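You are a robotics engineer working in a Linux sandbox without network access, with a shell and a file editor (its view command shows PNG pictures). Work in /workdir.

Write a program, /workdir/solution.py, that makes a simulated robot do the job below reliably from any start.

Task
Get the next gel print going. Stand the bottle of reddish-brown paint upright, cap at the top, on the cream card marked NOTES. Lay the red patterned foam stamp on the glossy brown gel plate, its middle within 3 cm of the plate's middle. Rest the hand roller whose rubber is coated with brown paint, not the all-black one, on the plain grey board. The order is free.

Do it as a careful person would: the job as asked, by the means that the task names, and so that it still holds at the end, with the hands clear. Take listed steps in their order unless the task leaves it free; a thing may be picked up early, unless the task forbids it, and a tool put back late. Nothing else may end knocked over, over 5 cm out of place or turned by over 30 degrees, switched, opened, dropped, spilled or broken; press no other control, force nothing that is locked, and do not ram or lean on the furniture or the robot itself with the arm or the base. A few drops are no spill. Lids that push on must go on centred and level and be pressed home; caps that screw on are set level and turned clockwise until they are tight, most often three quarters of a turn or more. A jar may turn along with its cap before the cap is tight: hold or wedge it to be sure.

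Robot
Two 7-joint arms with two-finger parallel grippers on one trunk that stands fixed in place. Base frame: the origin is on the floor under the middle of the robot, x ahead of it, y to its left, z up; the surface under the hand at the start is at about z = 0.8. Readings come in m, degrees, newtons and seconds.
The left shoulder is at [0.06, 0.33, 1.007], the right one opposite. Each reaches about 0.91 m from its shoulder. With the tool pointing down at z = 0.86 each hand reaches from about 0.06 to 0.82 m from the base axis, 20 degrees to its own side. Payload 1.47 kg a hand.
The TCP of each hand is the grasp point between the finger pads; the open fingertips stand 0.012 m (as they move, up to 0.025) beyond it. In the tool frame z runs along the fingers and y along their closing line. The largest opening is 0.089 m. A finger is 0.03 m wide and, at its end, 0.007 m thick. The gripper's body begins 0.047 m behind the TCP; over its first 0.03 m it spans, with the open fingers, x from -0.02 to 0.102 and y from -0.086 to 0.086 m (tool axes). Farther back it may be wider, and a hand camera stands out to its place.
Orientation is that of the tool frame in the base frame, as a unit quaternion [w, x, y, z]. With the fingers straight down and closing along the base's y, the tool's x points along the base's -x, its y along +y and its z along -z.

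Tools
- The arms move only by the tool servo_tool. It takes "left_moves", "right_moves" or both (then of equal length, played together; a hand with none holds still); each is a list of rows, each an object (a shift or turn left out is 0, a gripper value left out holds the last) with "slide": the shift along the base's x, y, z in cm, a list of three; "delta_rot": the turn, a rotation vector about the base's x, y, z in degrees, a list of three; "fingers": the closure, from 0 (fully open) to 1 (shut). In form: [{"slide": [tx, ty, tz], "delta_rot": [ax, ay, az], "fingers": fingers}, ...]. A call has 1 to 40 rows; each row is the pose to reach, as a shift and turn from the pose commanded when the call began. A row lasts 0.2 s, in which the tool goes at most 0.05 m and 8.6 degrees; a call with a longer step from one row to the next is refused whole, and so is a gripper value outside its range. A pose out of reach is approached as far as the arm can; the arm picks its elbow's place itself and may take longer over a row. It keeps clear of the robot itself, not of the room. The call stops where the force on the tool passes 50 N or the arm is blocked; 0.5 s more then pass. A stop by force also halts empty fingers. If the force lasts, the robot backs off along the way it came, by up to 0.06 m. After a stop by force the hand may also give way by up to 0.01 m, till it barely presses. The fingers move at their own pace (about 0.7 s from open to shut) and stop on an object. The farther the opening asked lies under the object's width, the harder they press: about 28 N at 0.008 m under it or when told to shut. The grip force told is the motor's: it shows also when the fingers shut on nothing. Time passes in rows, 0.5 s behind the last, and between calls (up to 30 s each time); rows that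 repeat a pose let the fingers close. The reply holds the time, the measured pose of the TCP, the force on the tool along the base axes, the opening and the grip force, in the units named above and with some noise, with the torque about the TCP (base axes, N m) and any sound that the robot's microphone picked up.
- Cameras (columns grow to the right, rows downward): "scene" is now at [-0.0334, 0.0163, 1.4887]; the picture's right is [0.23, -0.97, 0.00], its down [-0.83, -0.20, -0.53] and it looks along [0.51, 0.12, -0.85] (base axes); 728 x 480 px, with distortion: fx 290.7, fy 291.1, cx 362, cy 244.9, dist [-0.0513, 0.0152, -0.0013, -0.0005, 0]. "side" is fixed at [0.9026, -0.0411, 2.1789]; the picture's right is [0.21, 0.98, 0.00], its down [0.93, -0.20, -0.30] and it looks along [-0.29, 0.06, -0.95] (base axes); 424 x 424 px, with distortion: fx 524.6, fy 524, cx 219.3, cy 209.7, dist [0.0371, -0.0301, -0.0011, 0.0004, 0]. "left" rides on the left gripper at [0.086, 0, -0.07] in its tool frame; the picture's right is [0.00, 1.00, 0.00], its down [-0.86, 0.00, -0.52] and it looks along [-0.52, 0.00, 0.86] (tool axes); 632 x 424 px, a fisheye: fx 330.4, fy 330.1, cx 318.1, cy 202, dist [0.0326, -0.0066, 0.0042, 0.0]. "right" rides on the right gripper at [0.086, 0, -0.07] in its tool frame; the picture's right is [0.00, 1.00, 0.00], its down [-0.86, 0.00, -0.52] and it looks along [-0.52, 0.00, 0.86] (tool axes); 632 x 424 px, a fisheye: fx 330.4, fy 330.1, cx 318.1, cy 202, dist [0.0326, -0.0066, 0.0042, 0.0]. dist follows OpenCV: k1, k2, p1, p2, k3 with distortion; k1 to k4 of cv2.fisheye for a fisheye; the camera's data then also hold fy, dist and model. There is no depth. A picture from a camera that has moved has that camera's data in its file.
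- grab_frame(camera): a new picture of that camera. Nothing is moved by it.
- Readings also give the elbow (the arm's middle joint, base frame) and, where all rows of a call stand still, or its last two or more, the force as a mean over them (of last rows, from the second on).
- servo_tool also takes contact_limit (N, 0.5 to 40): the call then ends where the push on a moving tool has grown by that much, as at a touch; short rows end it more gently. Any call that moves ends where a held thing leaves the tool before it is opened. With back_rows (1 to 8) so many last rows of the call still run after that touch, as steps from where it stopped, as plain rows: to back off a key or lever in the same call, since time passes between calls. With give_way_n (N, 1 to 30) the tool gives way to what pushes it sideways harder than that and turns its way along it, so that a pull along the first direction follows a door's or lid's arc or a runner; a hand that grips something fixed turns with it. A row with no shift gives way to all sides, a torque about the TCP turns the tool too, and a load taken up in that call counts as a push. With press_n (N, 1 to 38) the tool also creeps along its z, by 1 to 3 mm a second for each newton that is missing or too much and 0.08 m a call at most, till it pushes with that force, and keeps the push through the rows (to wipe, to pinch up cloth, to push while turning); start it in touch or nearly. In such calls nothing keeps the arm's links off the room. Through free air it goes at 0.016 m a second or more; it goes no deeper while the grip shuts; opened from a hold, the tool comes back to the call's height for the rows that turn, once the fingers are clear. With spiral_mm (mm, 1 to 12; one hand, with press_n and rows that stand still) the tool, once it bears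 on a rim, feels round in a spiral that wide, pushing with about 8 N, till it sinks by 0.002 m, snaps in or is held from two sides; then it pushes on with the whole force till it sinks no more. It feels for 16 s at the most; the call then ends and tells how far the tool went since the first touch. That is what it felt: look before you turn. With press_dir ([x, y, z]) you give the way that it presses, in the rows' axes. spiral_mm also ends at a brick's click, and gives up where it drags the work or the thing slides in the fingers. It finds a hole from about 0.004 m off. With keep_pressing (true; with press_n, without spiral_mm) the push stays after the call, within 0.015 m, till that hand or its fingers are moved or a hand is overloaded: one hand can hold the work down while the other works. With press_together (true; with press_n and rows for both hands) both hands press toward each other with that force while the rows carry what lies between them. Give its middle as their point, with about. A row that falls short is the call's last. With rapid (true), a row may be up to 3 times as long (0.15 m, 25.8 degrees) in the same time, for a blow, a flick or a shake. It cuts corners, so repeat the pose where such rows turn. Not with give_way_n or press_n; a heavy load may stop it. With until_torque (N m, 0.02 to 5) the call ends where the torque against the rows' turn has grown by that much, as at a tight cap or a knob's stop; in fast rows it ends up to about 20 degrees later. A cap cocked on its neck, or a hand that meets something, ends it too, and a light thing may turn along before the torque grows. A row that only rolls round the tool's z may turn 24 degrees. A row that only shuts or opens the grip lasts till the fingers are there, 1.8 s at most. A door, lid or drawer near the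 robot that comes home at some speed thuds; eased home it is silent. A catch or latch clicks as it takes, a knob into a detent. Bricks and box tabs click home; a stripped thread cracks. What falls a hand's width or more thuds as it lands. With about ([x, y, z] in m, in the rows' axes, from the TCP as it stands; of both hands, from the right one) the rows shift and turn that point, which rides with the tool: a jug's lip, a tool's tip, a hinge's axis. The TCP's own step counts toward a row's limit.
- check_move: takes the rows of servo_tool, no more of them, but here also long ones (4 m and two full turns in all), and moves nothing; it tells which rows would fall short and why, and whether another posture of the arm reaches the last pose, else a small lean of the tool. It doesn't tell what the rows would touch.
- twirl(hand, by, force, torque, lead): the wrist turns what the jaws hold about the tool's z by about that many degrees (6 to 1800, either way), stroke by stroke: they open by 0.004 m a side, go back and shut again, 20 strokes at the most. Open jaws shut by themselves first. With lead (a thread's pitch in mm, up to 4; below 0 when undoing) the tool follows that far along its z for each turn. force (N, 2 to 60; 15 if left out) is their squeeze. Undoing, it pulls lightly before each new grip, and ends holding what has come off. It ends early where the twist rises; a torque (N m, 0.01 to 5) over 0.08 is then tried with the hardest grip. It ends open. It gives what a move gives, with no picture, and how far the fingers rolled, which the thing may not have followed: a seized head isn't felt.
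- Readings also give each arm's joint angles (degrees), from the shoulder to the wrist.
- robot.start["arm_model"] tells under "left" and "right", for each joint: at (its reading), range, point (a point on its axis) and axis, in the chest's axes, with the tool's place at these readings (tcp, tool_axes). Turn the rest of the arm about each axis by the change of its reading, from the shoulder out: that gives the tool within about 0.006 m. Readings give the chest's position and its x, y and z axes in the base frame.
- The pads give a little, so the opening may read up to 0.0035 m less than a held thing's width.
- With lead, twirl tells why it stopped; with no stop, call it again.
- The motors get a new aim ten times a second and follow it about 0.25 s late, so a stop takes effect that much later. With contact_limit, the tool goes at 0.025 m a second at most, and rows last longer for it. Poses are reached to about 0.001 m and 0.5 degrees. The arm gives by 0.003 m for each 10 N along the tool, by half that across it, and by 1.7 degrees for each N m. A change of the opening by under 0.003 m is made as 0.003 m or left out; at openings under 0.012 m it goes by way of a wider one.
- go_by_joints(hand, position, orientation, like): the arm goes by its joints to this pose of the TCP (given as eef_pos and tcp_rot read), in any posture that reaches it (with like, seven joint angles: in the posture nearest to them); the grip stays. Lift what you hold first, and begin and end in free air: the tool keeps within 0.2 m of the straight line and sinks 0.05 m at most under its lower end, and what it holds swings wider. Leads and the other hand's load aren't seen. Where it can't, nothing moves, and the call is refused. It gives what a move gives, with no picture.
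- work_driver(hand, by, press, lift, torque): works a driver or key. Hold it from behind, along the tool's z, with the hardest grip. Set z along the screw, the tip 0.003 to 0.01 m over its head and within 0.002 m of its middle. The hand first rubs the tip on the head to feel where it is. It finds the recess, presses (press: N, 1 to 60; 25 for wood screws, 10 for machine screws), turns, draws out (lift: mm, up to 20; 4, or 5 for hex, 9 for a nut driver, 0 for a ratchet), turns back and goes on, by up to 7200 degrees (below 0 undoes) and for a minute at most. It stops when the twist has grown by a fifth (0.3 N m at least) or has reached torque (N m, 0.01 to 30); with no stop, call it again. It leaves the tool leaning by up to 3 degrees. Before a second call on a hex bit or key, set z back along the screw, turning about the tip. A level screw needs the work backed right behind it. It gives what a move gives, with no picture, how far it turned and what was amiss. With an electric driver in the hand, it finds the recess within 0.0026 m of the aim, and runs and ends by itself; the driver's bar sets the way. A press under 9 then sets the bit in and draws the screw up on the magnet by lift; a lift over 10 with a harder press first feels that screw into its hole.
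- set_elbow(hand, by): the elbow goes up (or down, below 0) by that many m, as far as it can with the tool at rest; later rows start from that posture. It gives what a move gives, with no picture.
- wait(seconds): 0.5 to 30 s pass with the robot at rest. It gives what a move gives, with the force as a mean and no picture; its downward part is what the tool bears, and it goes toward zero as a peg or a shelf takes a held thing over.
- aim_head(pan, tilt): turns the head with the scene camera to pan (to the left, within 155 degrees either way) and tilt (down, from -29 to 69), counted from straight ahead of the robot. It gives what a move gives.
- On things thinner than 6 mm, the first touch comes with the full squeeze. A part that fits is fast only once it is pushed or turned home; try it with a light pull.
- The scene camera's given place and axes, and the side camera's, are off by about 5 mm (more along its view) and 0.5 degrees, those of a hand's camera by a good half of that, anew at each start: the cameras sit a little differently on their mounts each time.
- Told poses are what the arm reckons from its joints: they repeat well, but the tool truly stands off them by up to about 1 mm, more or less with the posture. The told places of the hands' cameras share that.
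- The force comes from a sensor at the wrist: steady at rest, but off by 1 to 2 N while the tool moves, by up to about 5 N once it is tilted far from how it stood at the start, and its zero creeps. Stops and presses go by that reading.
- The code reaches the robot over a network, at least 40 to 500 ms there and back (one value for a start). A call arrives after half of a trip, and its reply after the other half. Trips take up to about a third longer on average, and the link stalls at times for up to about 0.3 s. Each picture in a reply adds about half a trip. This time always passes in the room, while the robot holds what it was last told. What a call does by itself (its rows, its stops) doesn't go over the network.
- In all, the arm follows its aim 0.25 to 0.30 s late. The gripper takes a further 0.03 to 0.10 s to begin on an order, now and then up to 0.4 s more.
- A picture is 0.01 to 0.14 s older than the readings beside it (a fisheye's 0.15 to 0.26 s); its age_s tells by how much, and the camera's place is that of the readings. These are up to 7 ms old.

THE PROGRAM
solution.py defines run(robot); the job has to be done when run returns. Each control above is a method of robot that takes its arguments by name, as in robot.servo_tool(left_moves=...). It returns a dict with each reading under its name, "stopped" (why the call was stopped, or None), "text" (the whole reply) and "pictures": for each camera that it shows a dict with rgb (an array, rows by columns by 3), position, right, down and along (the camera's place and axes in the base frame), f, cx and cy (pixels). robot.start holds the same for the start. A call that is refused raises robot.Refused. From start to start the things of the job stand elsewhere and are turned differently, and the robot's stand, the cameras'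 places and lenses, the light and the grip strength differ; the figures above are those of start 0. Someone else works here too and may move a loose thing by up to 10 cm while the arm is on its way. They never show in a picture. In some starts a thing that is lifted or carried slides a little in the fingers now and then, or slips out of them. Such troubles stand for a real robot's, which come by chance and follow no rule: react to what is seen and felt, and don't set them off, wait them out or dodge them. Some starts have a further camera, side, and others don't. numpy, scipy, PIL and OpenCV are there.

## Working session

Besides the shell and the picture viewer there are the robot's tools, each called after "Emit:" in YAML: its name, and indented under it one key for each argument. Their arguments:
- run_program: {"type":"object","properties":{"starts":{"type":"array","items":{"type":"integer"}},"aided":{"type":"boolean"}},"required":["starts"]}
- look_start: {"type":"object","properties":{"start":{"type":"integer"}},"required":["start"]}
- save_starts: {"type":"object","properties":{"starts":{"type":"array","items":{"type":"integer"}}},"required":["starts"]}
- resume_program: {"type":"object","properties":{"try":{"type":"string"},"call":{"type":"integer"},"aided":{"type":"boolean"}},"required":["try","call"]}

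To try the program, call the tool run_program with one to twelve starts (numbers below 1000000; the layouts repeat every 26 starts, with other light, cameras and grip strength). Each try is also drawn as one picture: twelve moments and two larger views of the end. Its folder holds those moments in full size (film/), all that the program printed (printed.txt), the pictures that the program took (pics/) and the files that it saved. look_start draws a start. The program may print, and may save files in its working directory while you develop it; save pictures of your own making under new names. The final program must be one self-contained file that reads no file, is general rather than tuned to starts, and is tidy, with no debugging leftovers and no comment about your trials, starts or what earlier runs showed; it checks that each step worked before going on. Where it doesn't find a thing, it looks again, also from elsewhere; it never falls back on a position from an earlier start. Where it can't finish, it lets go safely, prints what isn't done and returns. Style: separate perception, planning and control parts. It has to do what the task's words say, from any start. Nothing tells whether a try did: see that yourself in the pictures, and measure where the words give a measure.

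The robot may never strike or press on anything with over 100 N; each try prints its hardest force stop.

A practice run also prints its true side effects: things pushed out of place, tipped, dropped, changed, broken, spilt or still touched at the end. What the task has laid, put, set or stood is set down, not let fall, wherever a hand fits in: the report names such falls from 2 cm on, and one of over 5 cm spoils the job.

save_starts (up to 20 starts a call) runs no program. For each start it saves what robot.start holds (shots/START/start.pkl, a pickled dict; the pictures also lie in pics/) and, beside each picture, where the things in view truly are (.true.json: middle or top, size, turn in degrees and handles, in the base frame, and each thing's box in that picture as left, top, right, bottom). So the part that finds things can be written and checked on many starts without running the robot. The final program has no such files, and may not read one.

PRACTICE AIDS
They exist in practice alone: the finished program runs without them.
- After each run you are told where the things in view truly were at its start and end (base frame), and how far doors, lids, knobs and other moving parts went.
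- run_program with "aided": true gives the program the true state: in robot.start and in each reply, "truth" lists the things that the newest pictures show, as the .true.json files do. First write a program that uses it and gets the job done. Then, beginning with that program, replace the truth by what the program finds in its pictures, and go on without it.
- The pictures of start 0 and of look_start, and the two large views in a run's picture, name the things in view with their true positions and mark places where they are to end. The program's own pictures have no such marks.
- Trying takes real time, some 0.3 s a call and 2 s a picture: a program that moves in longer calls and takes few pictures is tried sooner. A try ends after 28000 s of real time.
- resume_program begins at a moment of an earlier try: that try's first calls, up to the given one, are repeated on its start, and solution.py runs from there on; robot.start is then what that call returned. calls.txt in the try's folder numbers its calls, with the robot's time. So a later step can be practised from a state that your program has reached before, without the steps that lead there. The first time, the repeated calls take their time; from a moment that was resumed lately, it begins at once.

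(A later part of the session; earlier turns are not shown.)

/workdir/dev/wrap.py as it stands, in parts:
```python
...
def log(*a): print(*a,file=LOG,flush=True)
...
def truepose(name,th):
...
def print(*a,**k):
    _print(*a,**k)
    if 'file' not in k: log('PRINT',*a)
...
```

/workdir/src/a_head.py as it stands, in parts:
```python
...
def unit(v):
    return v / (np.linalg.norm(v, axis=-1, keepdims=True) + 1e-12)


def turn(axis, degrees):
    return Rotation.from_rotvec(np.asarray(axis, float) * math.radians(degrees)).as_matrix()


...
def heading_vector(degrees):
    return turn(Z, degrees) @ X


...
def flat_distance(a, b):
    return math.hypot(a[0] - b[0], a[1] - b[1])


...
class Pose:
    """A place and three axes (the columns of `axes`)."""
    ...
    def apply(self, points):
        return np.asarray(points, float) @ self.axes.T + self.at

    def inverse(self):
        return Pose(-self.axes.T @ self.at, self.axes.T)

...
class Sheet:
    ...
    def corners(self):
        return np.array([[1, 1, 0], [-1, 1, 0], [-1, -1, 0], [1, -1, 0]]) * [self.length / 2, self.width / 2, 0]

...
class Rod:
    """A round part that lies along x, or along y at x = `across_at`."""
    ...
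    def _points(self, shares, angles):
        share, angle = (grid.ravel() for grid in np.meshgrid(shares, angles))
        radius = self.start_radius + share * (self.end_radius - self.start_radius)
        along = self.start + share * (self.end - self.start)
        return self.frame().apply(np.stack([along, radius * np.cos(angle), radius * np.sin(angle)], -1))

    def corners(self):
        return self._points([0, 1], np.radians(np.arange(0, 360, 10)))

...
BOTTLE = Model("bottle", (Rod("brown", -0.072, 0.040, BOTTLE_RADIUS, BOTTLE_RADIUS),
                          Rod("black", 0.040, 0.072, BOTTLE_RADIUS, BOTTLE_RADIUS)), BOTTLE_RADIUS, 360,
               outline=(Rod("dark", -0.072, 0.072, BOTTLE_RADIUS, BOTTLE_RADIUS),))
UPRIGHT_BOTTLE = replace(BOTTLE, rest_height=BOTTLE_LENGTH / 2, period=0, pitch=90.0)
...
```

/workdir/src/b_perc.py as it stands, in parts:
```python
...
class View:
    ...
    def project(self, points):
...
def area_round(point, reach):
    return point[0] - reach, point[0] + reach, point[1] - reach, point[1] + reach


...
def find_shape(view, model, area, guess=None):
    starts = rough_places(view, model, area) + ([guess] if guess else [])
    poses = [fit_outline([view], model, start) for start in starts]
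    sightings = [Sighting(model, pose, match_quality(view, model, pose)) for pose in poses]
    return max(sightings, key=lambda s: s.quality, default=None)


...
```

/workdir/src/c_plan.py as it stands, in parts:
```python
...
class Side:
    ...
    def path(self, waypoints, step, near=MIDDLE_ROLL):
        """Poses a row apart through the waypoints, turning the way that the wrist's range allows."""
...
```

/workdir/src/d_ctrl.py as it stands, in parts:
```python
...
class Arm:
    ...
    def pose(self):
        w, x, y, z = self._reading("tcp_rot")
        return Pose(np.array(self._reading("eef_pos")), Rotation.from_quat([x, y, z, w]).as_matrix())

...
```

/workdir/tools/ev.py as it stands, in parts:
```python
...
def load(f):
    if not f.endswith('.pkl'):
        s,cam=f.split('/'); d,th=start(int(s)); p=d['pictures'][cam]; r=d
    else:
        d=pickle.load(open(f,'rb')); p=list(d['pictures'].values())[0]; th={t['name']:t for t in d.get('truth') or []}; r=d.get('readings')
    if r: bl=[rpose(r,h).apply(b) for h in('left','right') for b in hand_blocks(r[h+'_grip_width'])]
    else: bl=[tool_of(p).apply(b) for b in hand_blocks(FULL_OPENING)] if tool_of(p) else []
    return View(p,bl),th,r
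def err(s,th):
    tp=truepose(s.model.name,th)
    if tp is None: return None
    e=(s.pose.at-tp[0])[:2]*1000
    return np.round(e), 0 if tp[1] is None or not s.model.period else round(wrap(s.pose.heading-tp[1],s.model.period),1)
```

View /workdir/view/t.png

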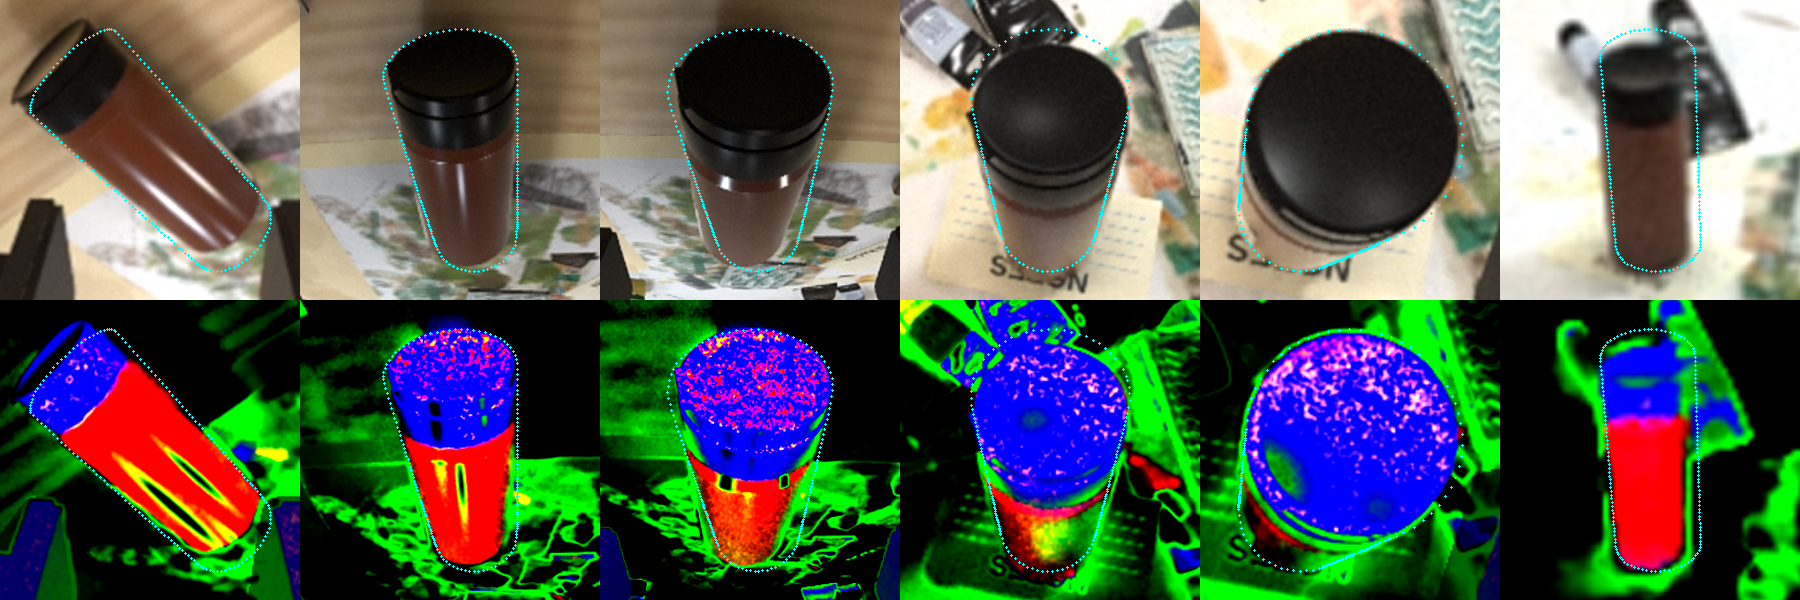

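```bash
cd /workdir && cat > tools/evb.py <<'E'
exec(open('tools/ev.py').read())
import os
if len(sys.argv)>1 and os.path.exists(sys.argv[1]): exec(open(sys.argv[1]).read())
files=[f'{s}/scene' for s in range(0,26,2)]+[f'{s}/right' for s in range(1,26,2)]
files+=[f for f in sorted(glob.glob('runs/006_start2/snap_*'))if f.split('_')[-2] in('12','17','20','22','23','24','33','35')]
for r,ns in (('009_start0',(13,15,17,19,26,27,29,38,40,41,45,49,53,55,56,58,59,62)),('009_start2',(10,14,17,19,20,21,22,23,24,26,28,30,31,35,38))):
    files+=[glob.glob(f'runs/{r}/snap_{n:02d}_*')[0] for n in ns]
G={}
for f in files:
    v,th,_=load(f); tp=truepose('bottle',th)
    if tp is None: continue
    up=tp[0][2]>0.85; good,bad=(UPRIGHT_BOTTLE,BOTTLE) if up else (BOTTLE,UPRIGHT_BOTTLE)
    ax=Z if up else heading_vector(tp[1] or 180); inc=math.degrees(math.asin(abs(unit(v.eye-tp[0])@ax)))
    px=v.project(tp[0]+np.array([[0.07],[-0.07]])*ax)
    if px.min()<0 or px[:,0].max()>v.picture['rgb'].shape[1] or px[:,1].max()>v.picture['rgb'].shape[0]: continue
    a=area_round(tp[0],0.25); g,b=find_shape(v,good,a),find_shape(v,bad,a)
    far=[find_shape(v,m,ar) for m in (good,bad) for ar in ((0.2,1.05,tp[0][1]+0.2,0.8),(0.2,1.05,-0.8,tp[0][1]-0.2))]
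    fq=max([x.quality for x in far if x and flat_distance(x.pose.at,tp[0])>0.15]+[0])
    e=err(g,th) if g else ([99,99],99)
    cam='scene' if 'scene' in f else 'hand'
    if '-v' in sys.argv: print(f[-28:].ljust(28),'up' if up else 'ly',f'inc{inc:3.0f} d{np.linalg.norm(v.eye-tp[0]):.2f} q{g.quality if g else 0:.2f} other{b.quality if b else 0:.2f} far{fq:.2f}',e[0],e[1])
    G.setdefault((cam,up,inc>52),[]).append((g.quality if g else 0,b.quality if b else 0,fq,np.linalg.norm(e[0]),abs(e[1])))
for k in sorted(G):
    a=np.array(G[k]); print(k,len(a),f'q min {a[:,0].min():.2f} med {np.median(a[:,0]):.2f} | other max {a[:,1].max():.2f} | far max {a[:,2].max():.2f} | err med {np.median(a[:,3]):.0f} max {a[:,3].max():.0f} | ang med {np.median(a[:,4]):.1f} max {a[:,4].max():.1f}')
E
time python tools/evb.py -v
```

```text
0/scene                      ly inc 41 d0.88 q0.65 other0.12 far0.00 [10.  9.] -2.4
2/scene                      ly inc 42 d0.92 q0.48 other0.00 far0.00 [-13.   3.] -4.2
4/scene                      ly inc 41 d0.88 q0.85 other0.04 far0.01 [10.  1.] 1.1
6/scene                      ly inc 44 d0.92 q0.62 other0.14 far0.00 [ 6. -1.] -3.0
8/scene                      ly inc 41 d0.88 q0.83 other0.00 far0.00 [16.  0.] -2.1
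10/scene                     ly inc 41 d0.89 q0.80 other0.18 far0.03 [ 6. -6.] -3.4
12/scene                     ly inc 40 d0.89 q0.89 other0.04 far0.00 [-4.  0.] -2.9
14/scene                     ly inc 40 d0.89 q0.80 other0.00 far0.00 [ 2. -9.] -4.1
16/scene                     ly inc 40 d0.89 q0.83 other0.00 far0.01 [4. 5.] -2.8
18/scene                     ly inc 39 d0.86 q0.84 other0.04 far0.00 [ -4. -13.] -2.6
20/scene                     ly inc 39 d0.85 q0.94 other0.11 far0.06 [-7. -2.] -2.2
22/scene                     ly inc 38 d0.85 q0.58 other0.02 far0.03 [ 4. 11.] -0.2
24/scene                     ly inc 39 d0.90 q0.71 other0.00 far0.00 [7. 3.] -3.1
1/right                      ly inc 39 d0.42 q0.62 other0.01 far0.01 [3. 4.] 4.6
3/right                      ly inc 36 d0.32 q0.49 other0.05 far0.02 [2. 3.] 5.0
5/right                      ly inc 40 d0.41 q0.66 other0.00 far0.00 [ 4. -0.] 4.0
7/right                      ly inc 26 d0.34 q0.64 other0.00 far0.02 [1. 1.] 4.2
9/right                      ly inc 28 d0.35 q0.73 other0.00 far0.08 [2. 1.] 0.3
11/right                     ly inc 32 d0.37 q0.57 other0.00 far0.02 [0. 5.] 6.1
13/right                     ly inc 39 d0.35 q0.56 other0.00 far0.01 [0. 4.] 4.7
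15/right                     ly inc 44 d0.38 q0.55 other0.00 far0.00 [2. 0.] 5.8
17/right                     ly inc 25 d0.33 q0.61 other0.00 far0.01 [-1. -1.] 5.1
19/right                     ly inc 34 d0.35 q0.56 other0.09 far0.12 [ 0. -2.] 2.8
21/right                     ly inc 41 d0.41 q0.55 other0.19 far0.00 [1. 3.] 3.9
23/right                     ly inc 39 d0.38 q0.59 other0.01 far0.00 [-1.  2.] 3.4
25/right                     ly inc 42 d0.42 q0.85 other0.08 far0.00 [2. 7.] 5.5
006_start2/snap_12_right.pkl ly inc 52 d0.34 q0.71 other0.00 far0.00 [ 1. -1.] -1.6
/006_start2/snap_22_left.pkl ly inc 33 d0.32 q0.72 other0.01 far0.09 [-1.  2.] 2.1
/006_start2/snap_23_left.pkl ly inc 51 d0.22 q0.61 other0.01 far0.03 [-1.  3.] 2.5
/006_start2/snap_24_left.pkl ly inc 51 d0.22 q0.62 other0.01 far0.05 [-1.  3.] 2.6
/006_start2/snap_33_left.pkl up inc 54 d0.22 q0.62 other0.26 far0.00 [ 4. -3.] 0
006_start2/snap_35_scene.pkl up inc 35 d1.08 q0.19 other0.38 far0.16 [-12.   0.] 0
009_start0/snap_15_right.pkl ly inc 56 d0.37 q0.49 other0.00 far0.10 [-4. -6.] -1.4
009_start0/snap_19_right.pkl ly inc 27 d0.29 q0.35 other0.00 far0.00 [11.  1.] -3.8
/009_start0/snap_26_left.pkl ly inc 36 d0.40 q0.70 other0.00 far0.00 [-2. -3.] 0
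/009_start0/snap_27_left.pkl ly inc 50 d0.23 q0.61 other0.00 far0.04 [2. 1.] 2.5
/009_start0/snap_29_left.pkl ly inc 60 d0.18 q0.30 other0.00 far0.11 [2. 3.] 4.9
/009_start0/snap_38_left.pkl up inc 33 d0.30 q0.72 other0.43 far0.00 [7. 0.] 0
009_start0/snap_40_scene.pkl up inc 38 d1.02 q0.55 other0.65 far0.19 [22.  7.] 0
/009_start0/snap_41_left.pkl up inc 70 d0.25 q0.13 other0.05 far0.00 [ 1. -2.] 0
/009_start0/snap_45_left.pkl up inc 70 d0.25 q0.13 other0.06 far0.00 [ 2. -2.] 0
/009_start0/snap_49_left.pkl up inc 70 d0.25 q0.13 other0.05 far0.00 [ 1. -2.] 0
/009_start0/snap_53_left.pkl up inc 71 d0.25 q0.13 other0.01 far0.01 [ 5. -9.] 0
/009_start0/snap_55_left.pkl up inc 22 d0.48 q0.73 other0.42 far0.00 [13.  3.] 0
/009_start0/snap_56_left.pkl up inc 72 d0.25 q0.13 other0.00 far0.01 [  9. -10.] 0
009_start0/snap_59_right.pkl up inc 72 d0.25 q0.23 other0.02 far0.00 [ 9. 20.] 0
009_start0/snap_62_scene.pkl up inc 37 d1.03 q0.53 other0.76 far0.19 [18. 10.] 0
009_start2/snap_10_right.pkl ly inc 53 d0.34 q0.56 other0.00 far0.00 [-0.  3.] 2.2
009_start2/snap_14_right.pkl ly inc  4 d0.29 q0.80 other0.00 far0.00 [ 2. -6.] -1.2
/009_start2/snap_17_left.pkl ly inc 52 d0.24 q0.62 other0.01 far0.02 [-1.  3.] 2.3
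/009_start2/snap_19_left.pkl ly inc 61 d0.19 q0.43 other0.00 far0.09 [-0.  4.] 2.8
/009_start2/snap_20_left.pkl up inc 67 d0.26 q0.24 other0.05 far0.00 [ 9. -5.] 0
009_start2/snap_21_scene.pkl up inc 35 d1.09 q0.50 other0.65 far0.16 [-11.  -1.] 0
/009_start2/snap_22_left.pkl up inc 78 d0.24 q0.04 other0.05 far0.00 [ 0. -3.] 0
009_start2/snap_23_scene.pkl up inc 35 d1.09 q0.55 other0.77 far0.14 [27.  1.] 0
/009_start2/snap_24_left.pkl up inc 80 d0.24 q0.04 other0.06 far0.11 [ 1. -3.] 0
/009_start2/snap_26_left.pkl up inc 76 d0.24 q0.17 other0.02 far0.01 [  4. -14.] 0
/009_start2/snap_28_left.pkl up inc 77 d0.24 q0.01 other0.00 far0.00 [-0. -3.] 0
/009_start2/snap_30_left.pkl up inc 71 d0.25 q0.07 other0.01 far0.01 [-0. -3.] 0
009_start2/snap_38_scene.pkl up inc 35 d1.09 q0.54 other0.77 far0.16 [42.  8.] 0
('hand', np.False_, False) 22 q min 0.35 med 0.61 | other max 0.19 | far max 0.12 | err med 3 max 11 | ang med 3.6 max 6.1
('hand', np.False_, True) 4 q min 0.30 med 0.46 | other max 0.00 | far max 0.11 | err med 4 max 7 | ang med 2.5 max 4.9
('hand', np.True_, False) 2 q min 0.72 med 0.73 | other max 0.43 | far max 0.00 | err med 10 max 13 | ang med 0.0 max 0.0
('hand', np.True_, True) 13 q min 0.01 med 0.13 | other max 0.26 | far max 0.11 | err med 3 max 22 | ang med 0.0 max 0.0
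('scene', np.False_, False) 13 q min 0.48 med 0.80 | other max 0.18 | far max 0.06 | err med 9 max 16 | ang med 2.8 max 4.2
('scene', np.True_, False) 6 q min 0.19 med 0.53 | other max 0.77 | far max 0.19 | err med 22 max 43 | ang med 0.0 max 0.0
real	0m42.148s
user	0m41.660s
sys	0m0.395s
```

```bash
cd /workdir && cat > dev/v1.py <<'E'
_cm=colour_maps
def colour_maps(rgb):
    m=_cm(rgb); red=cv2.GaussianBlur(rgb[...,1].astype(np.float32),(0,0),0.7)+6
    m['shade']=(-np.log(red)/1.0).astype(np.float32)
    m['dark']=(0.4*m['dark']+0.6*m['shade']).astype(np.float32)
    return m
E
cat > dev/v2.py <<'E'
_cm=colour_maps
def colour_maps(rgb):
    m=_cm(rgb); red=cv2.GaussianBlur(rgb[...,1].astype(np.float32),(0,0),0.7)+6
    m['shade']=(-np.log(red)/1.0).astype(np.float32)
    m['dark']=(0.4*m['dark']+0.6*m['shade']).astype(np.float32)
    return m
@dataclass(frozen=True)
class Seam(Rod):
    pass
_op=outline_points
def outline_points(part,pose,eye,spacing=0.003):
    if not isinstance(part,Seam): return _op(part,pose,eye,spacing)
    _,y,z=pose.inverse().apply(eye)
    pts=part._points([0],math.atan2(z,y)+np.radians(np.arange(-50,51,5)))
    return pts,np.tile(pose.axes[:,0],(len(pts),1))
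BOTTLE=replace(BOTTLE,outline=BOTTLE.outline+(Seam('brown',0.040,0.040,0.029,0.029),))
UPRIGHT_BOTTLE=replace(UPRIGHT_BOTTLE,outline=BOTTLE.outline)
E
(python tools/evb.py dev/v1.py > /tmp/a1.txt &  python tools/evb.py dev/v2.py > /tmp/a2.txt; wait); cat /tmp/a1.txt; echo; cat /tmp/a2.txt
python - <<'E'
exec(open('tools/ev.py').read())
ims=[]
for f in ['runs/009_start2/snap_14_right.pkl','runs/009_start0/snap_19_right.pkl','runs/009_start0/snap_38_left.pkl','runs/009_start0/snap_55_left.pkl','11/right','runs/006_start2/snap_33_left.pkl']:
    v,th,_=load(f); c,h=truepose('bottle',th); up=c[2]>0.85
    pose=Pose(c,turn(Y,-90) if up else turn(Z,h)); q=v.project(pose.apply(BOTTLE.corners())); c=(q.min(0)+q.max(0))/2; hh=(q.max(0)-q.min(0)).max()*0.62
    S=450;k=S/(2*hh); A=np.array([[k,0,S/2-k*c[0]],[0,k,S/2-k*c[1]]]); im=cv2.warpAffine(v.picture['rgb'],A,(S,S),flags=cv2.INTER_CUBIC)
    for part in BOTTLE.parts:
        for q in v.project(pose.apply(outline_points(part,pose,v.eye)[0])):
            q=A@[q[0],q[1],1]; cv2.circle(im,(int(round(q[0])),int(round(q[1]))),1,(0,255,255),-1)
    ims.append(im)
cv2.imwrite('view/t.png',np.concatenate([np.concatenate(ims[:3],1),np.concatenate(ims[3:],1)])[...,::-1])
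print(th['burnt sienna paint bottle'],th['burnt sienna paint bottle lid'])
E
```

```text
('hand', np.False_, False) 22 q min 0.31 med 0.61 | other max 0.13 | far max 0.14 | err med 3 max 11 | ang med 3.9 max 6.1
('hand', np.False_, True) 4 q min 0.27 med 0.36 | other max 0.00 | far max 0.14 | err med 3 max 4 | ang med 1.9 max 2.7
('hand', np.True_, False) 2 q min 0.81 med 0.81 | other max 0.43 | far max 0.00 | err med 9 max 11 | ang med 0.0 max 0.0
('hand', np.True_, True) 13 q min 0.01 med 0.10 | other max 0.15 | far max 0.10 | err med 3 max 15 | ang med 0.0 max 0.0
('scene', np.False_, False) 13 q min 0.47 med 0.72 | other max 0.20 | far max 0.06 | err med 11 max 18 | ang med 2.4 max 4.1
('scene', np.True_, False) 6 q min 0.25 med 0.54 | other max 0.78 | far max 0.24 | err med 21 max 45 | ang med 0.0 max 0.0

('hand', np.False_, False) 22 q min 0.43 med 0.53 | other max 0.12 | far max 0.12 | err med 8 max 12 | ang med 1.5 max 5.6
('hand', np.False_, True) 4 q min 0.27 med 0.36 | other max 0.00 | far max 0.12 | err med 3 max 10 | ang med 1.9 max 4.2
('hand', np.True_, False) 2 q min 0.70 med 0.71 | other max 0.40 | far max 0.00 | err med 9 max 11 | ang med 0.0 max 0.0
('hand', np.True_, True) 13 q min 0.01 med 0.09 | other max 0.16 | far max 0.09 | err med 3 max 15 | ang med 0.0 max 0.0
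('scene', np.False_, False) 13 q min 0.47 med 0.56 | other max 0.17 | far max 0.05 | err med 9 max 28 | ang med 0.9 max 4.3
('scene', np.True_, False) 6 q min 0.22 med 0.49 | other max 0.69 | far max 0.21 | err med 18 max 27 | ang med 0.0 max 0.0
{'name': 'burnt sienna paint bottle', 'centre': [0.861, 0.065, 0.87], 'size': [0.058, 0.058, 0.135], 'yaw': 87.0, 'tilt': 0, 'foot_top_z': [0.802, 0.937]} {'name': 'burnt sienna paint bottle lid', 'centre': [0.861, 0.066, 0.942], 'handles': [[0.862, 0.094, 0.944]], 'moves': 'turns', 'axis': [1.0, -0.05, 0.0], 'pivot': [0.859, 0.039, 0.938], 'now': -0.0, 'shut_open': [0.0, 150.0]}
```

View /workdir/view/t.png

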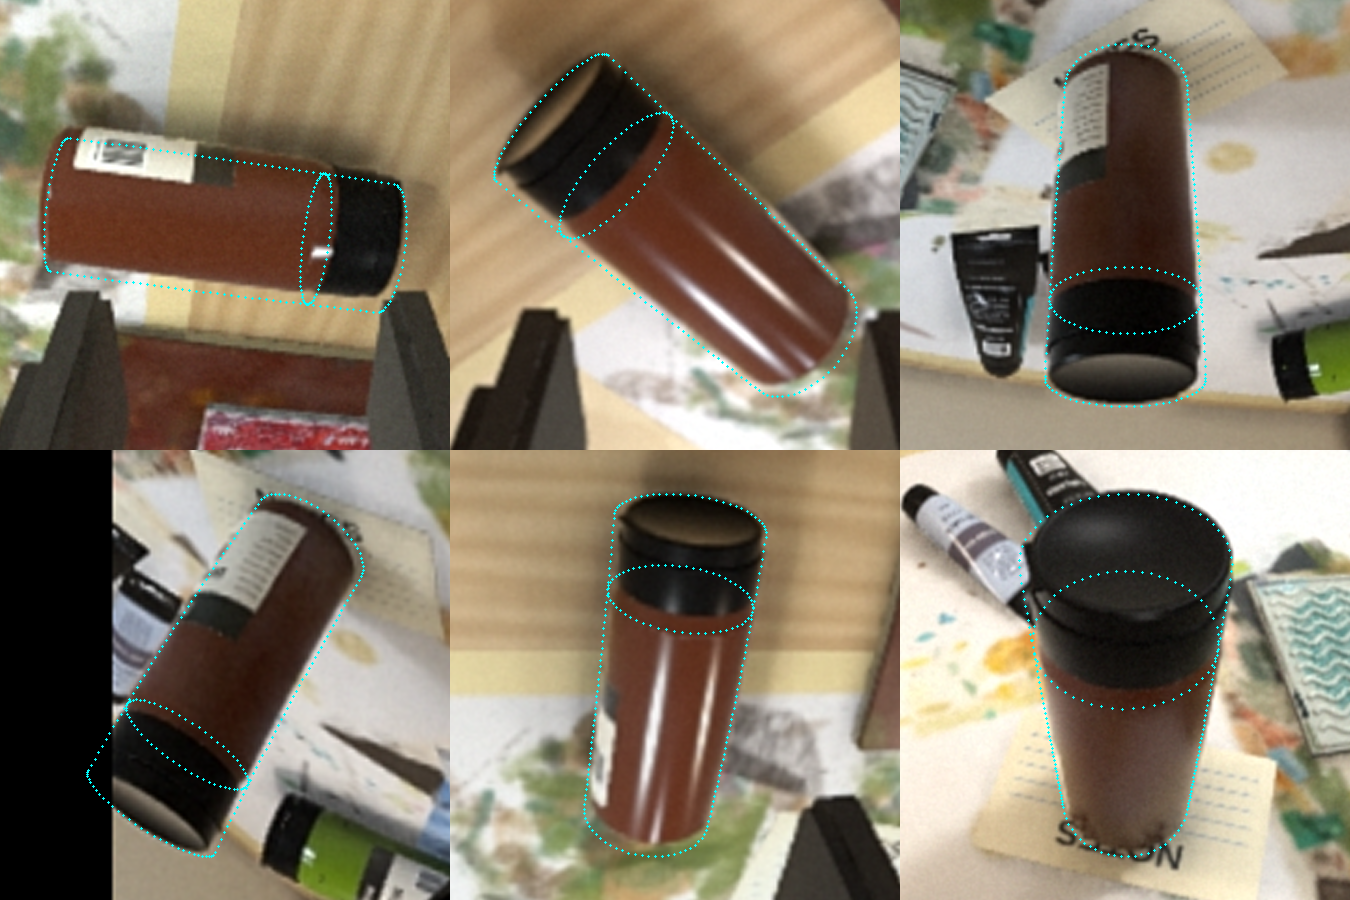

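```bash
cd /workdir && cat > dev/v3.py <<'E'
W=float(os.environ.get('W',0.6)); RR=float(os.environ.get('RR',0.028)); SEAM=int(os.environ.get('SEAM',1))
_cm=colour_maps
def colour_maps(rgb):
    m=_cm(rgb); red=cv2.GaussianBlur(rgb[...,1].astype(np.float32),(0,0),0.7)+6
    m['dark']=((1-W)*m['dark']-W*np.log(red)).astype(np.float32)
    return m
@dataclass(frozen=True)
class Seam(Rod):
    pass
_op=outline_points
def outline_points(part,pose,eye,spacing=0.003):
    if not isinstance(part,Seam): return _op(part,pose,eye,spacing)
    _,y,z=pose.inverse().apply(eye)
    pts=part._points([0],math.atan2(z,y)+np.radians(np.arange(-50,51,5)))
    return pts,np.tile(pose.axes[:,0],(len(pts),1))
BOTTLE=replace(BOTTLE,parts=(Rod('brown',-0.072,0.046,0.029,0.029),Rod('black',0.046,0.072,0.029,0.029)),outline=(Rod('dark',-0.070,0.071,RR,RR),)+(Seam('brown',0.046,0.046,RR,RR),)*SEAM)
UPRIGHT_BOTTLE=replace(UPRIGHT_BOTTLE,outline=BOTTLE.outline,parts=BOTTLE.parts)
E
(W=0 python tools/evb.py dev/v3.py > /tmp/a1.txt &  W=0.6 python tools/evb.py dev/v3.py > /tmp/a2.txt; wait; W=0 RR=0.027 python tools/evb.py dev/v3.py > /tmp/a3.txt &  W=0.5 RR=0.0275 SEAM=0 python tools/evb.py dev/v3.py > /tmp/a4.txt; wait); for i in 1 2 3 4; do cat /tmp/a$i.txt; echo; done
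```

```text
('hand', np.False_, False) 22 q min 0.71 med 0.80 | other max 0.21 | far max 0.11 | err med 4 max 7 | ang med 1.1 max 4.6
('hand', np.False_, True) 4 q min 0.50 med 0.61 | other max 0.01 | far max 0.16 | err med 3 max 5 | ang med 1.8 max 2.4
('hand', np.True_, False) 2 q min 0.80 med 0.82 | other max 0.39 | far max 0.00 | err med 7 max 9 | ang med 0.0 max 0.0
('hand', np.True_, True) 13 q min 0.03 med 0.12 | other max 0.19 | far max 0.14 | err med 4 max 20 | ang med 0.0 max 0.0
('scene', np.False_, False) 13 q min 0.77 med 0.95 | other max 0.18 | far max 0.05 | err med 8 max 20 | ang med 1.3 max 3.4
('scene', np.True_, False) 6 q min 0.27 med 0.60 | other max 0.68 | far max 0.19 | err med 15 max 19 | ang med 0.0 max 0.0

('hand', np.False_, False) 22 q min 0.63 med 0.82 | other max 0.21 | far max 0.13 | err med 3 max 7 | ang med 0.9 max 4.6
('hand', np.False_, True) 4 q min 0.45 med 0.58 | other max 0.01 | far max 0.14 | err med 3 max 4 | ang med 0.9 max 1.6
('hand', np.True_, False) 2 q min 0.85 med 0.86 | other max 0.39 | far max 0.00 | err med 7 max 8 | ang med 0.0 max 0.0
('hand', np.True_, True) 13 q min 0.03 med 0.09 | other max 0.23 | far max 0.14 | err med 4 max 7 | ang med 0.0 max 0.0
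('scene', np.False_, False) 13 q min 0.59 med 0.87 | other max 0.19 | far max 0.07 | err med 9 max 21 | ang med 1.3 max 3.5
('scene', np.True_, False) 6 q min 0.32 med 0.64 | other max 0.70 | far max 0.20 | err med 17 max 19 | ang med 0.0 max 0.0

('hand', np.False_, False) 22 q min 0.72 med 0.89 | other max 0.19 | far max 0.14 | err med 3 max 6 | ang med 0.6 max 3.8
('hand', np.False_, True) 4 q min 0.49 med 0.67 | other max 0.00 | far max 0.16 | err med 3 max 4 | ang med 1.0 max 1.4
('hand', np.True_, False) 2 q min 0.81 med 0.84 | other max 0.39 | far max 0.00 | err med 6 max 7 | ang med 0.0 max 0.0
('hand', np.True_, True) 13 q min 0.03 med 0.13 | other max 0.18 | far max 0.14 | err med 5 max 7 | ang med 0.0 max 0.0
('scene', np.False_, False) 13 q min 0.90 med 0.99 | other max 0.20 | far max 0.06 | err med 8 max 20 | ang med 0.6 max 2.3
('scene', np.True_, False) 6 q min 0.38 med 0.68 | other max 0.74 | far max 0.23 | err med 14 max 19 | ang med 0.0 max 0.0

('hand', np.False_, False) 22 q min 0.74 med 0.84 | other max 0.17 | far max 0.19 | err med 3 max 9 | ang med 1.1 max 4.3
('hand', np.False_, True) 4 q min 0.37 med 0.65 | other max 0.01 | far max 0.16 | err med 3 max 4 | ang med 0.9 max 1.6
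('hand', np.True_, False) 2 q min 0.83 med 0.85 | other max 0.42 | far max 0.00 | err med 6 max 7 | ang med 0.0 max 0.0
('hand', np.True_, True) 13 q min 0.04 med 0.13 | other max 0.24 | far max 0.16 | err med 5 max 7 | ang med 0.0 max 0.0
('scene', np.False_, False) 13 q min 0.84 med 0.99 | other max 0.22 | far max 0.06 | err med 8 max 16 | ang med 0.9 max 2.7
('scene', np.True_, False) 6 q min 0.30 med 0.67 | other max 0.78 | far max 0.22 | err med 16 max 19 | ang med 0.0 max 0.0
```

```bash
cd /workdir && (W=0 RR=0.027 SEAM=0 python tools/evb.py dev/v3.py > /tmp/a1.txt &  W=0.25 RR=0.027 SEAM=0 python tools/evb.py dev/v3.py > /tmp/a2.txt; wait); for i in 1 2; do cat /tmp/a$i.txt; echo; done; grep -v "^\[.*\] t" runs/009_start2/log.txt | head -62 | cut -c1-150; grep -E "feel|f0.33|f1.00" runs/009_start2/log.txt | head -12 | cut -c1-150
```

```text
('hand', np.False_, False) 22 q min 0.75 med 0.87 | other max 0.20 | far max 0.16 | err med 3 max 9 | ang med 0.6 max 3.9
('hand', np.False_, True) 4 q min 0.43 med 0.72 | other max 0.00 | far max 0.17 | err med 4 max 5 | ang med 0.9 max 1.2
('hand', np.True_, False) 2 q min 0.78 med 0.82 | other max 0.43 | far max 0.00 | err med 6 max 7 | ang med 0.0 max 0.0
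('hand', np.True_, True) 13 q min 0.03 med 0.15 | other max 0.38 | far max 0.16 | err med 5 max 7 | ang med 0.0 max 0.0
('scene', np.False_, False) 13 q min 0.85 med 1.00 | other max 0.23 | far max 0.05 | err med 8 max 16 | ang med 0.5 max 2.4
('scene', np.True_, False) 6 q min 0.35 med 0.66 | other max 0.77 | far max 0.26 | err med 14 max 19 | ang med 0.0 max 0.0

('hand', np.False_, False) 22 q min 0.75 med 0.87 | other max 0.21 | far max 0.17 | err med 3 max 9 | ang med 0.6 max 3.9
('hand', np.False_, True) 4 q min 0.41 med 0.74 | other max 0.00 | far max 0.17 | err med 4 max 5 | ang med 0.8 max 1.3
('hand', np.True_, False) 2 q min 0.82 med 0.84 | other max 0.43 | far max 0.00 | err med 6 max 7 | ang med 0.0 max 0.0
('hand', np.True_, True) 13 q min 0.03 med 0.15 | other max 0.26 | far max 0.16 | err med 5 max 6 | ang med 0.0 max 0.0
('scene', np.False_, False) 13 q min 0.85 med 0.99 | other max 0.21 | far max 0.06 | err med 8 max 16 | ang med 0.6 max 2.3
('scene', np.True_, False) 6 q min 0.29 med 0.66 | other max 0.76 | far max 0.26 | err med 16 max 19 | ang med 0.0 max 0.0

[5] snap 1 scene
   see plate q0.60 [0.517 0.103] 0 err [-13.   3.] 0.3 
   see stamp q0.94 [0.413 0.358] 124 err [-20.   0.] 0.4 
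   see board q0.97 [ 0.443 -0.342] -3 err [-13.   4.] 1.1 
   see roller q0.74 [ 0.379 -0.146] -40 err [-15.   4.] 2.4 
   see card q0.90 [0.798 0.092] -122 err [-59.  26.] 179.6 
   see bottle q0.48 [ 0.584 -0.108] 175 err [-13.   2.] -4.5 
[8] snap 2 left
   see stamp q0.99 [0.434 0.355] 124 err [ 1. -3.] 0.2 
[11] snap 3 left
   see plate q0.95 [0.53  0.098] -0 err [-0. -2.] -0.1 
[15] snap 4 left
   see stamp q0.99 [0.434 0.354] 124 err [ 1. -4.] 0.2 
[18] snap 5 left
   see stamp q0.99 [0.434 0.354] 124 err [ 1. -4.] 0.2 
      TRUE ask foam stamp [0.438, 0.361, 0.804] -> [0.525, 0.097, 0.814] yaw -146.0 -> -90.0 tilt 1  in left: [-4.  0. 19.]
[30] snap 6 left
   see stamp^ q0.73 [0.529 0.097] -0 err [ 3. -0.] -0.3 
[33] snap 7 left
   see plate q0.91 [0.533 0.098] 0 err [ 3. -2.] 0.0 
[36] snap 8 left
   see roller q0.95 [ 0.395 -0.153] -42 err [ 1. -3.] 0.0 
[39] snap 9 left
   see board q1.00 [ 0.457 -0.349] 176 err [ 1. -3.] 0.0 
[44] snap 10 right
   see roller q0.96 [ 0.389 -0.148] -42 err [-4.  1.] 0.2 
[47] snap 11 right
   see roller q0.90 [ 0.39  -0.149] -42 err [-3.  1.] 0.2 
      TRUE sienna brayer [0.387, -0.146, 0.813] -> [0.429, -0.28, 0.834] yaw -131.0 -> 87.0 tilt 4  in right: [ 6. -1. 15.]
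      TRUE sienna brayer [0.429, -0.28, 0.834] -> [0.459, -0.349, 0.834] yaw 87.0 -> 87.0 tilt 4  in right: [ 5. -0. 15.]
      TRUE sienna brayer [0.459, -0.349, 0.834] -> [0.46, -0.349, 0.815] yaw 87.0 -> 87.0 tilt 2  in right: [ 6. -0. 15.]
[57] snap 12 right
   see roller q0.97 [ 0.456 -0.348] 176 err [3. 1.] -0.6 
[60] snap 13 right
   see board q0.97 [ 0.462 -0.346] 176 err [ 6. -0.] 0.3 
[63] snap 14 right
   see bottle q0.80 [ 0.6   -0.116] 179 err [ 2. -6.] -1.2 
[67] snap 15 left
   see card q0.97 [0.859 0.064] 58 err [ 2. -2.] 0.2 
[70] snap 16 left
   see card q0.96 [0.859 0.064] 58 err [ 2. -2.] 0.1 
[75] snap 17 left
   see bottle q0.62 [ 0.597 -0.107] -178 err [-1.  3.] 2.3 
[78] snap 18 left
   see bottle q0.63 [ 0.596 -0.107] -178 err [-1.  3.] 2.2 
[81] snap 19 left
   see bottle q0.43 [ 0.597 -0.106] -177 err [-0.  4.] 2.8 
      TRUE a paint bottle [0.603, -0.108, 0.829] -> [0.584, -0.16, 0.886] yaw -90.0 -> 86.0 tilt 18  in left: [-23.  -0.  14.] lean 29.7
      TRUE a paint bottle [0.584, -0.16, 0.886] -> [0.856, 0.065, 0.881] yaw 86.0 -> 96.0 tilt 2  in left: [-23.   1.  13.] lean 29.6
      TRUE a paint bottle [0.856, 0.065, 0.881] -> [0.857, 0.065, 0.871] yaw 96.0 -> 96.0 tilt 2  in left: [-21.  -0.  13.] lean 30.5
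[91] snap 20 left
   see bottle^ q0.24 [0.868 0.059] -17 err [ 9. -6.] 0.0 REJECTED
[95] snap 21 scene
   see bottle q0.65 [0.924 0.073] 7 err [65.  8.] 0.0 
[98] snap 22 left
   see bottle^ q0.04 [0.859 0.062] -11 err [ 0. -3.] 0.0 REJECTED
[102] snap 23 scene
   see bottle q0.76 [0.931 0.065] 3 err [72. -0.] 0.0 
[105] snap 24 left
   see bottle q0.05 [0.904 0.03 ] 149 err [ 45. -35.] 0.0 REJECTED
[109] snap 25 scene
   see bottle q0.83 [0.936 0.087] 7 err [77. 22.] 0.0 
[20] t42 L n10 feel  [0.4265, 0.3497, 0.8202] q7 -45.8 F [-0.1, -0.3, 0.7] w 0.0888 0.0 
[22] t47 L n9 feel  [0.4391, 0.3572, 0.8148] q7 -58.8 F [0.2, 0.1, 0.2] w 0.0888 0.1 
[23] t50 L n9  f0.33 [0.4399, 0.3578, 0.8232] q7 -58.4 F [0.3, -0.1, 0.0] w 0.0633 13.0 
[25] t58 L n12 feel  [0.5296, 0.0972, 0.8319] q7 24.5 F [0.1, 0.1, 0.2] w 0.0633 12.6 STOP 3 (left hand): the force on the tool changed by as much
[48] t98 R n17 feel  [0.3909, -0.1498, 0.8281] q7 -102.4 F [0.2, 0.0, 0.3] w 0.0448 0.0 
[49] t99 R n1  f1.00 [0.3909, -0.1499, 0.8282] q7 -102.3 F [0.1, -0.4, 0.2] w 0.0185 27.9 
[52] t112 R n21 feel  [0.4545, -0.3489, 0.8302] q7 1.2 F [-0.1, 0.1, 0.7] w 0.0185 27.9 STOP 12 (right hand): the force on the tool changed by as mu
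[82] t163 L n17 feel  [0.5818, -0.1073, 0.8321] q7 -112.2 F [0.4, 0.0, 0.8] w 0.0888 0.0 
[83] t165 L n1  f1.00 [0.5817, -0.108, 0.8335] q7 -112.3 F [0.2, -0.2, 2.8] w 0.0588 27.5 
[86] t182 L n20 feel  [0.8552, 0.0653, 0.8963] q7 22.6 F [0.0, -0.3, -0.9] w 0.0577 24.6 STOP 9 (left hand): the force on the tool changed by as much
```

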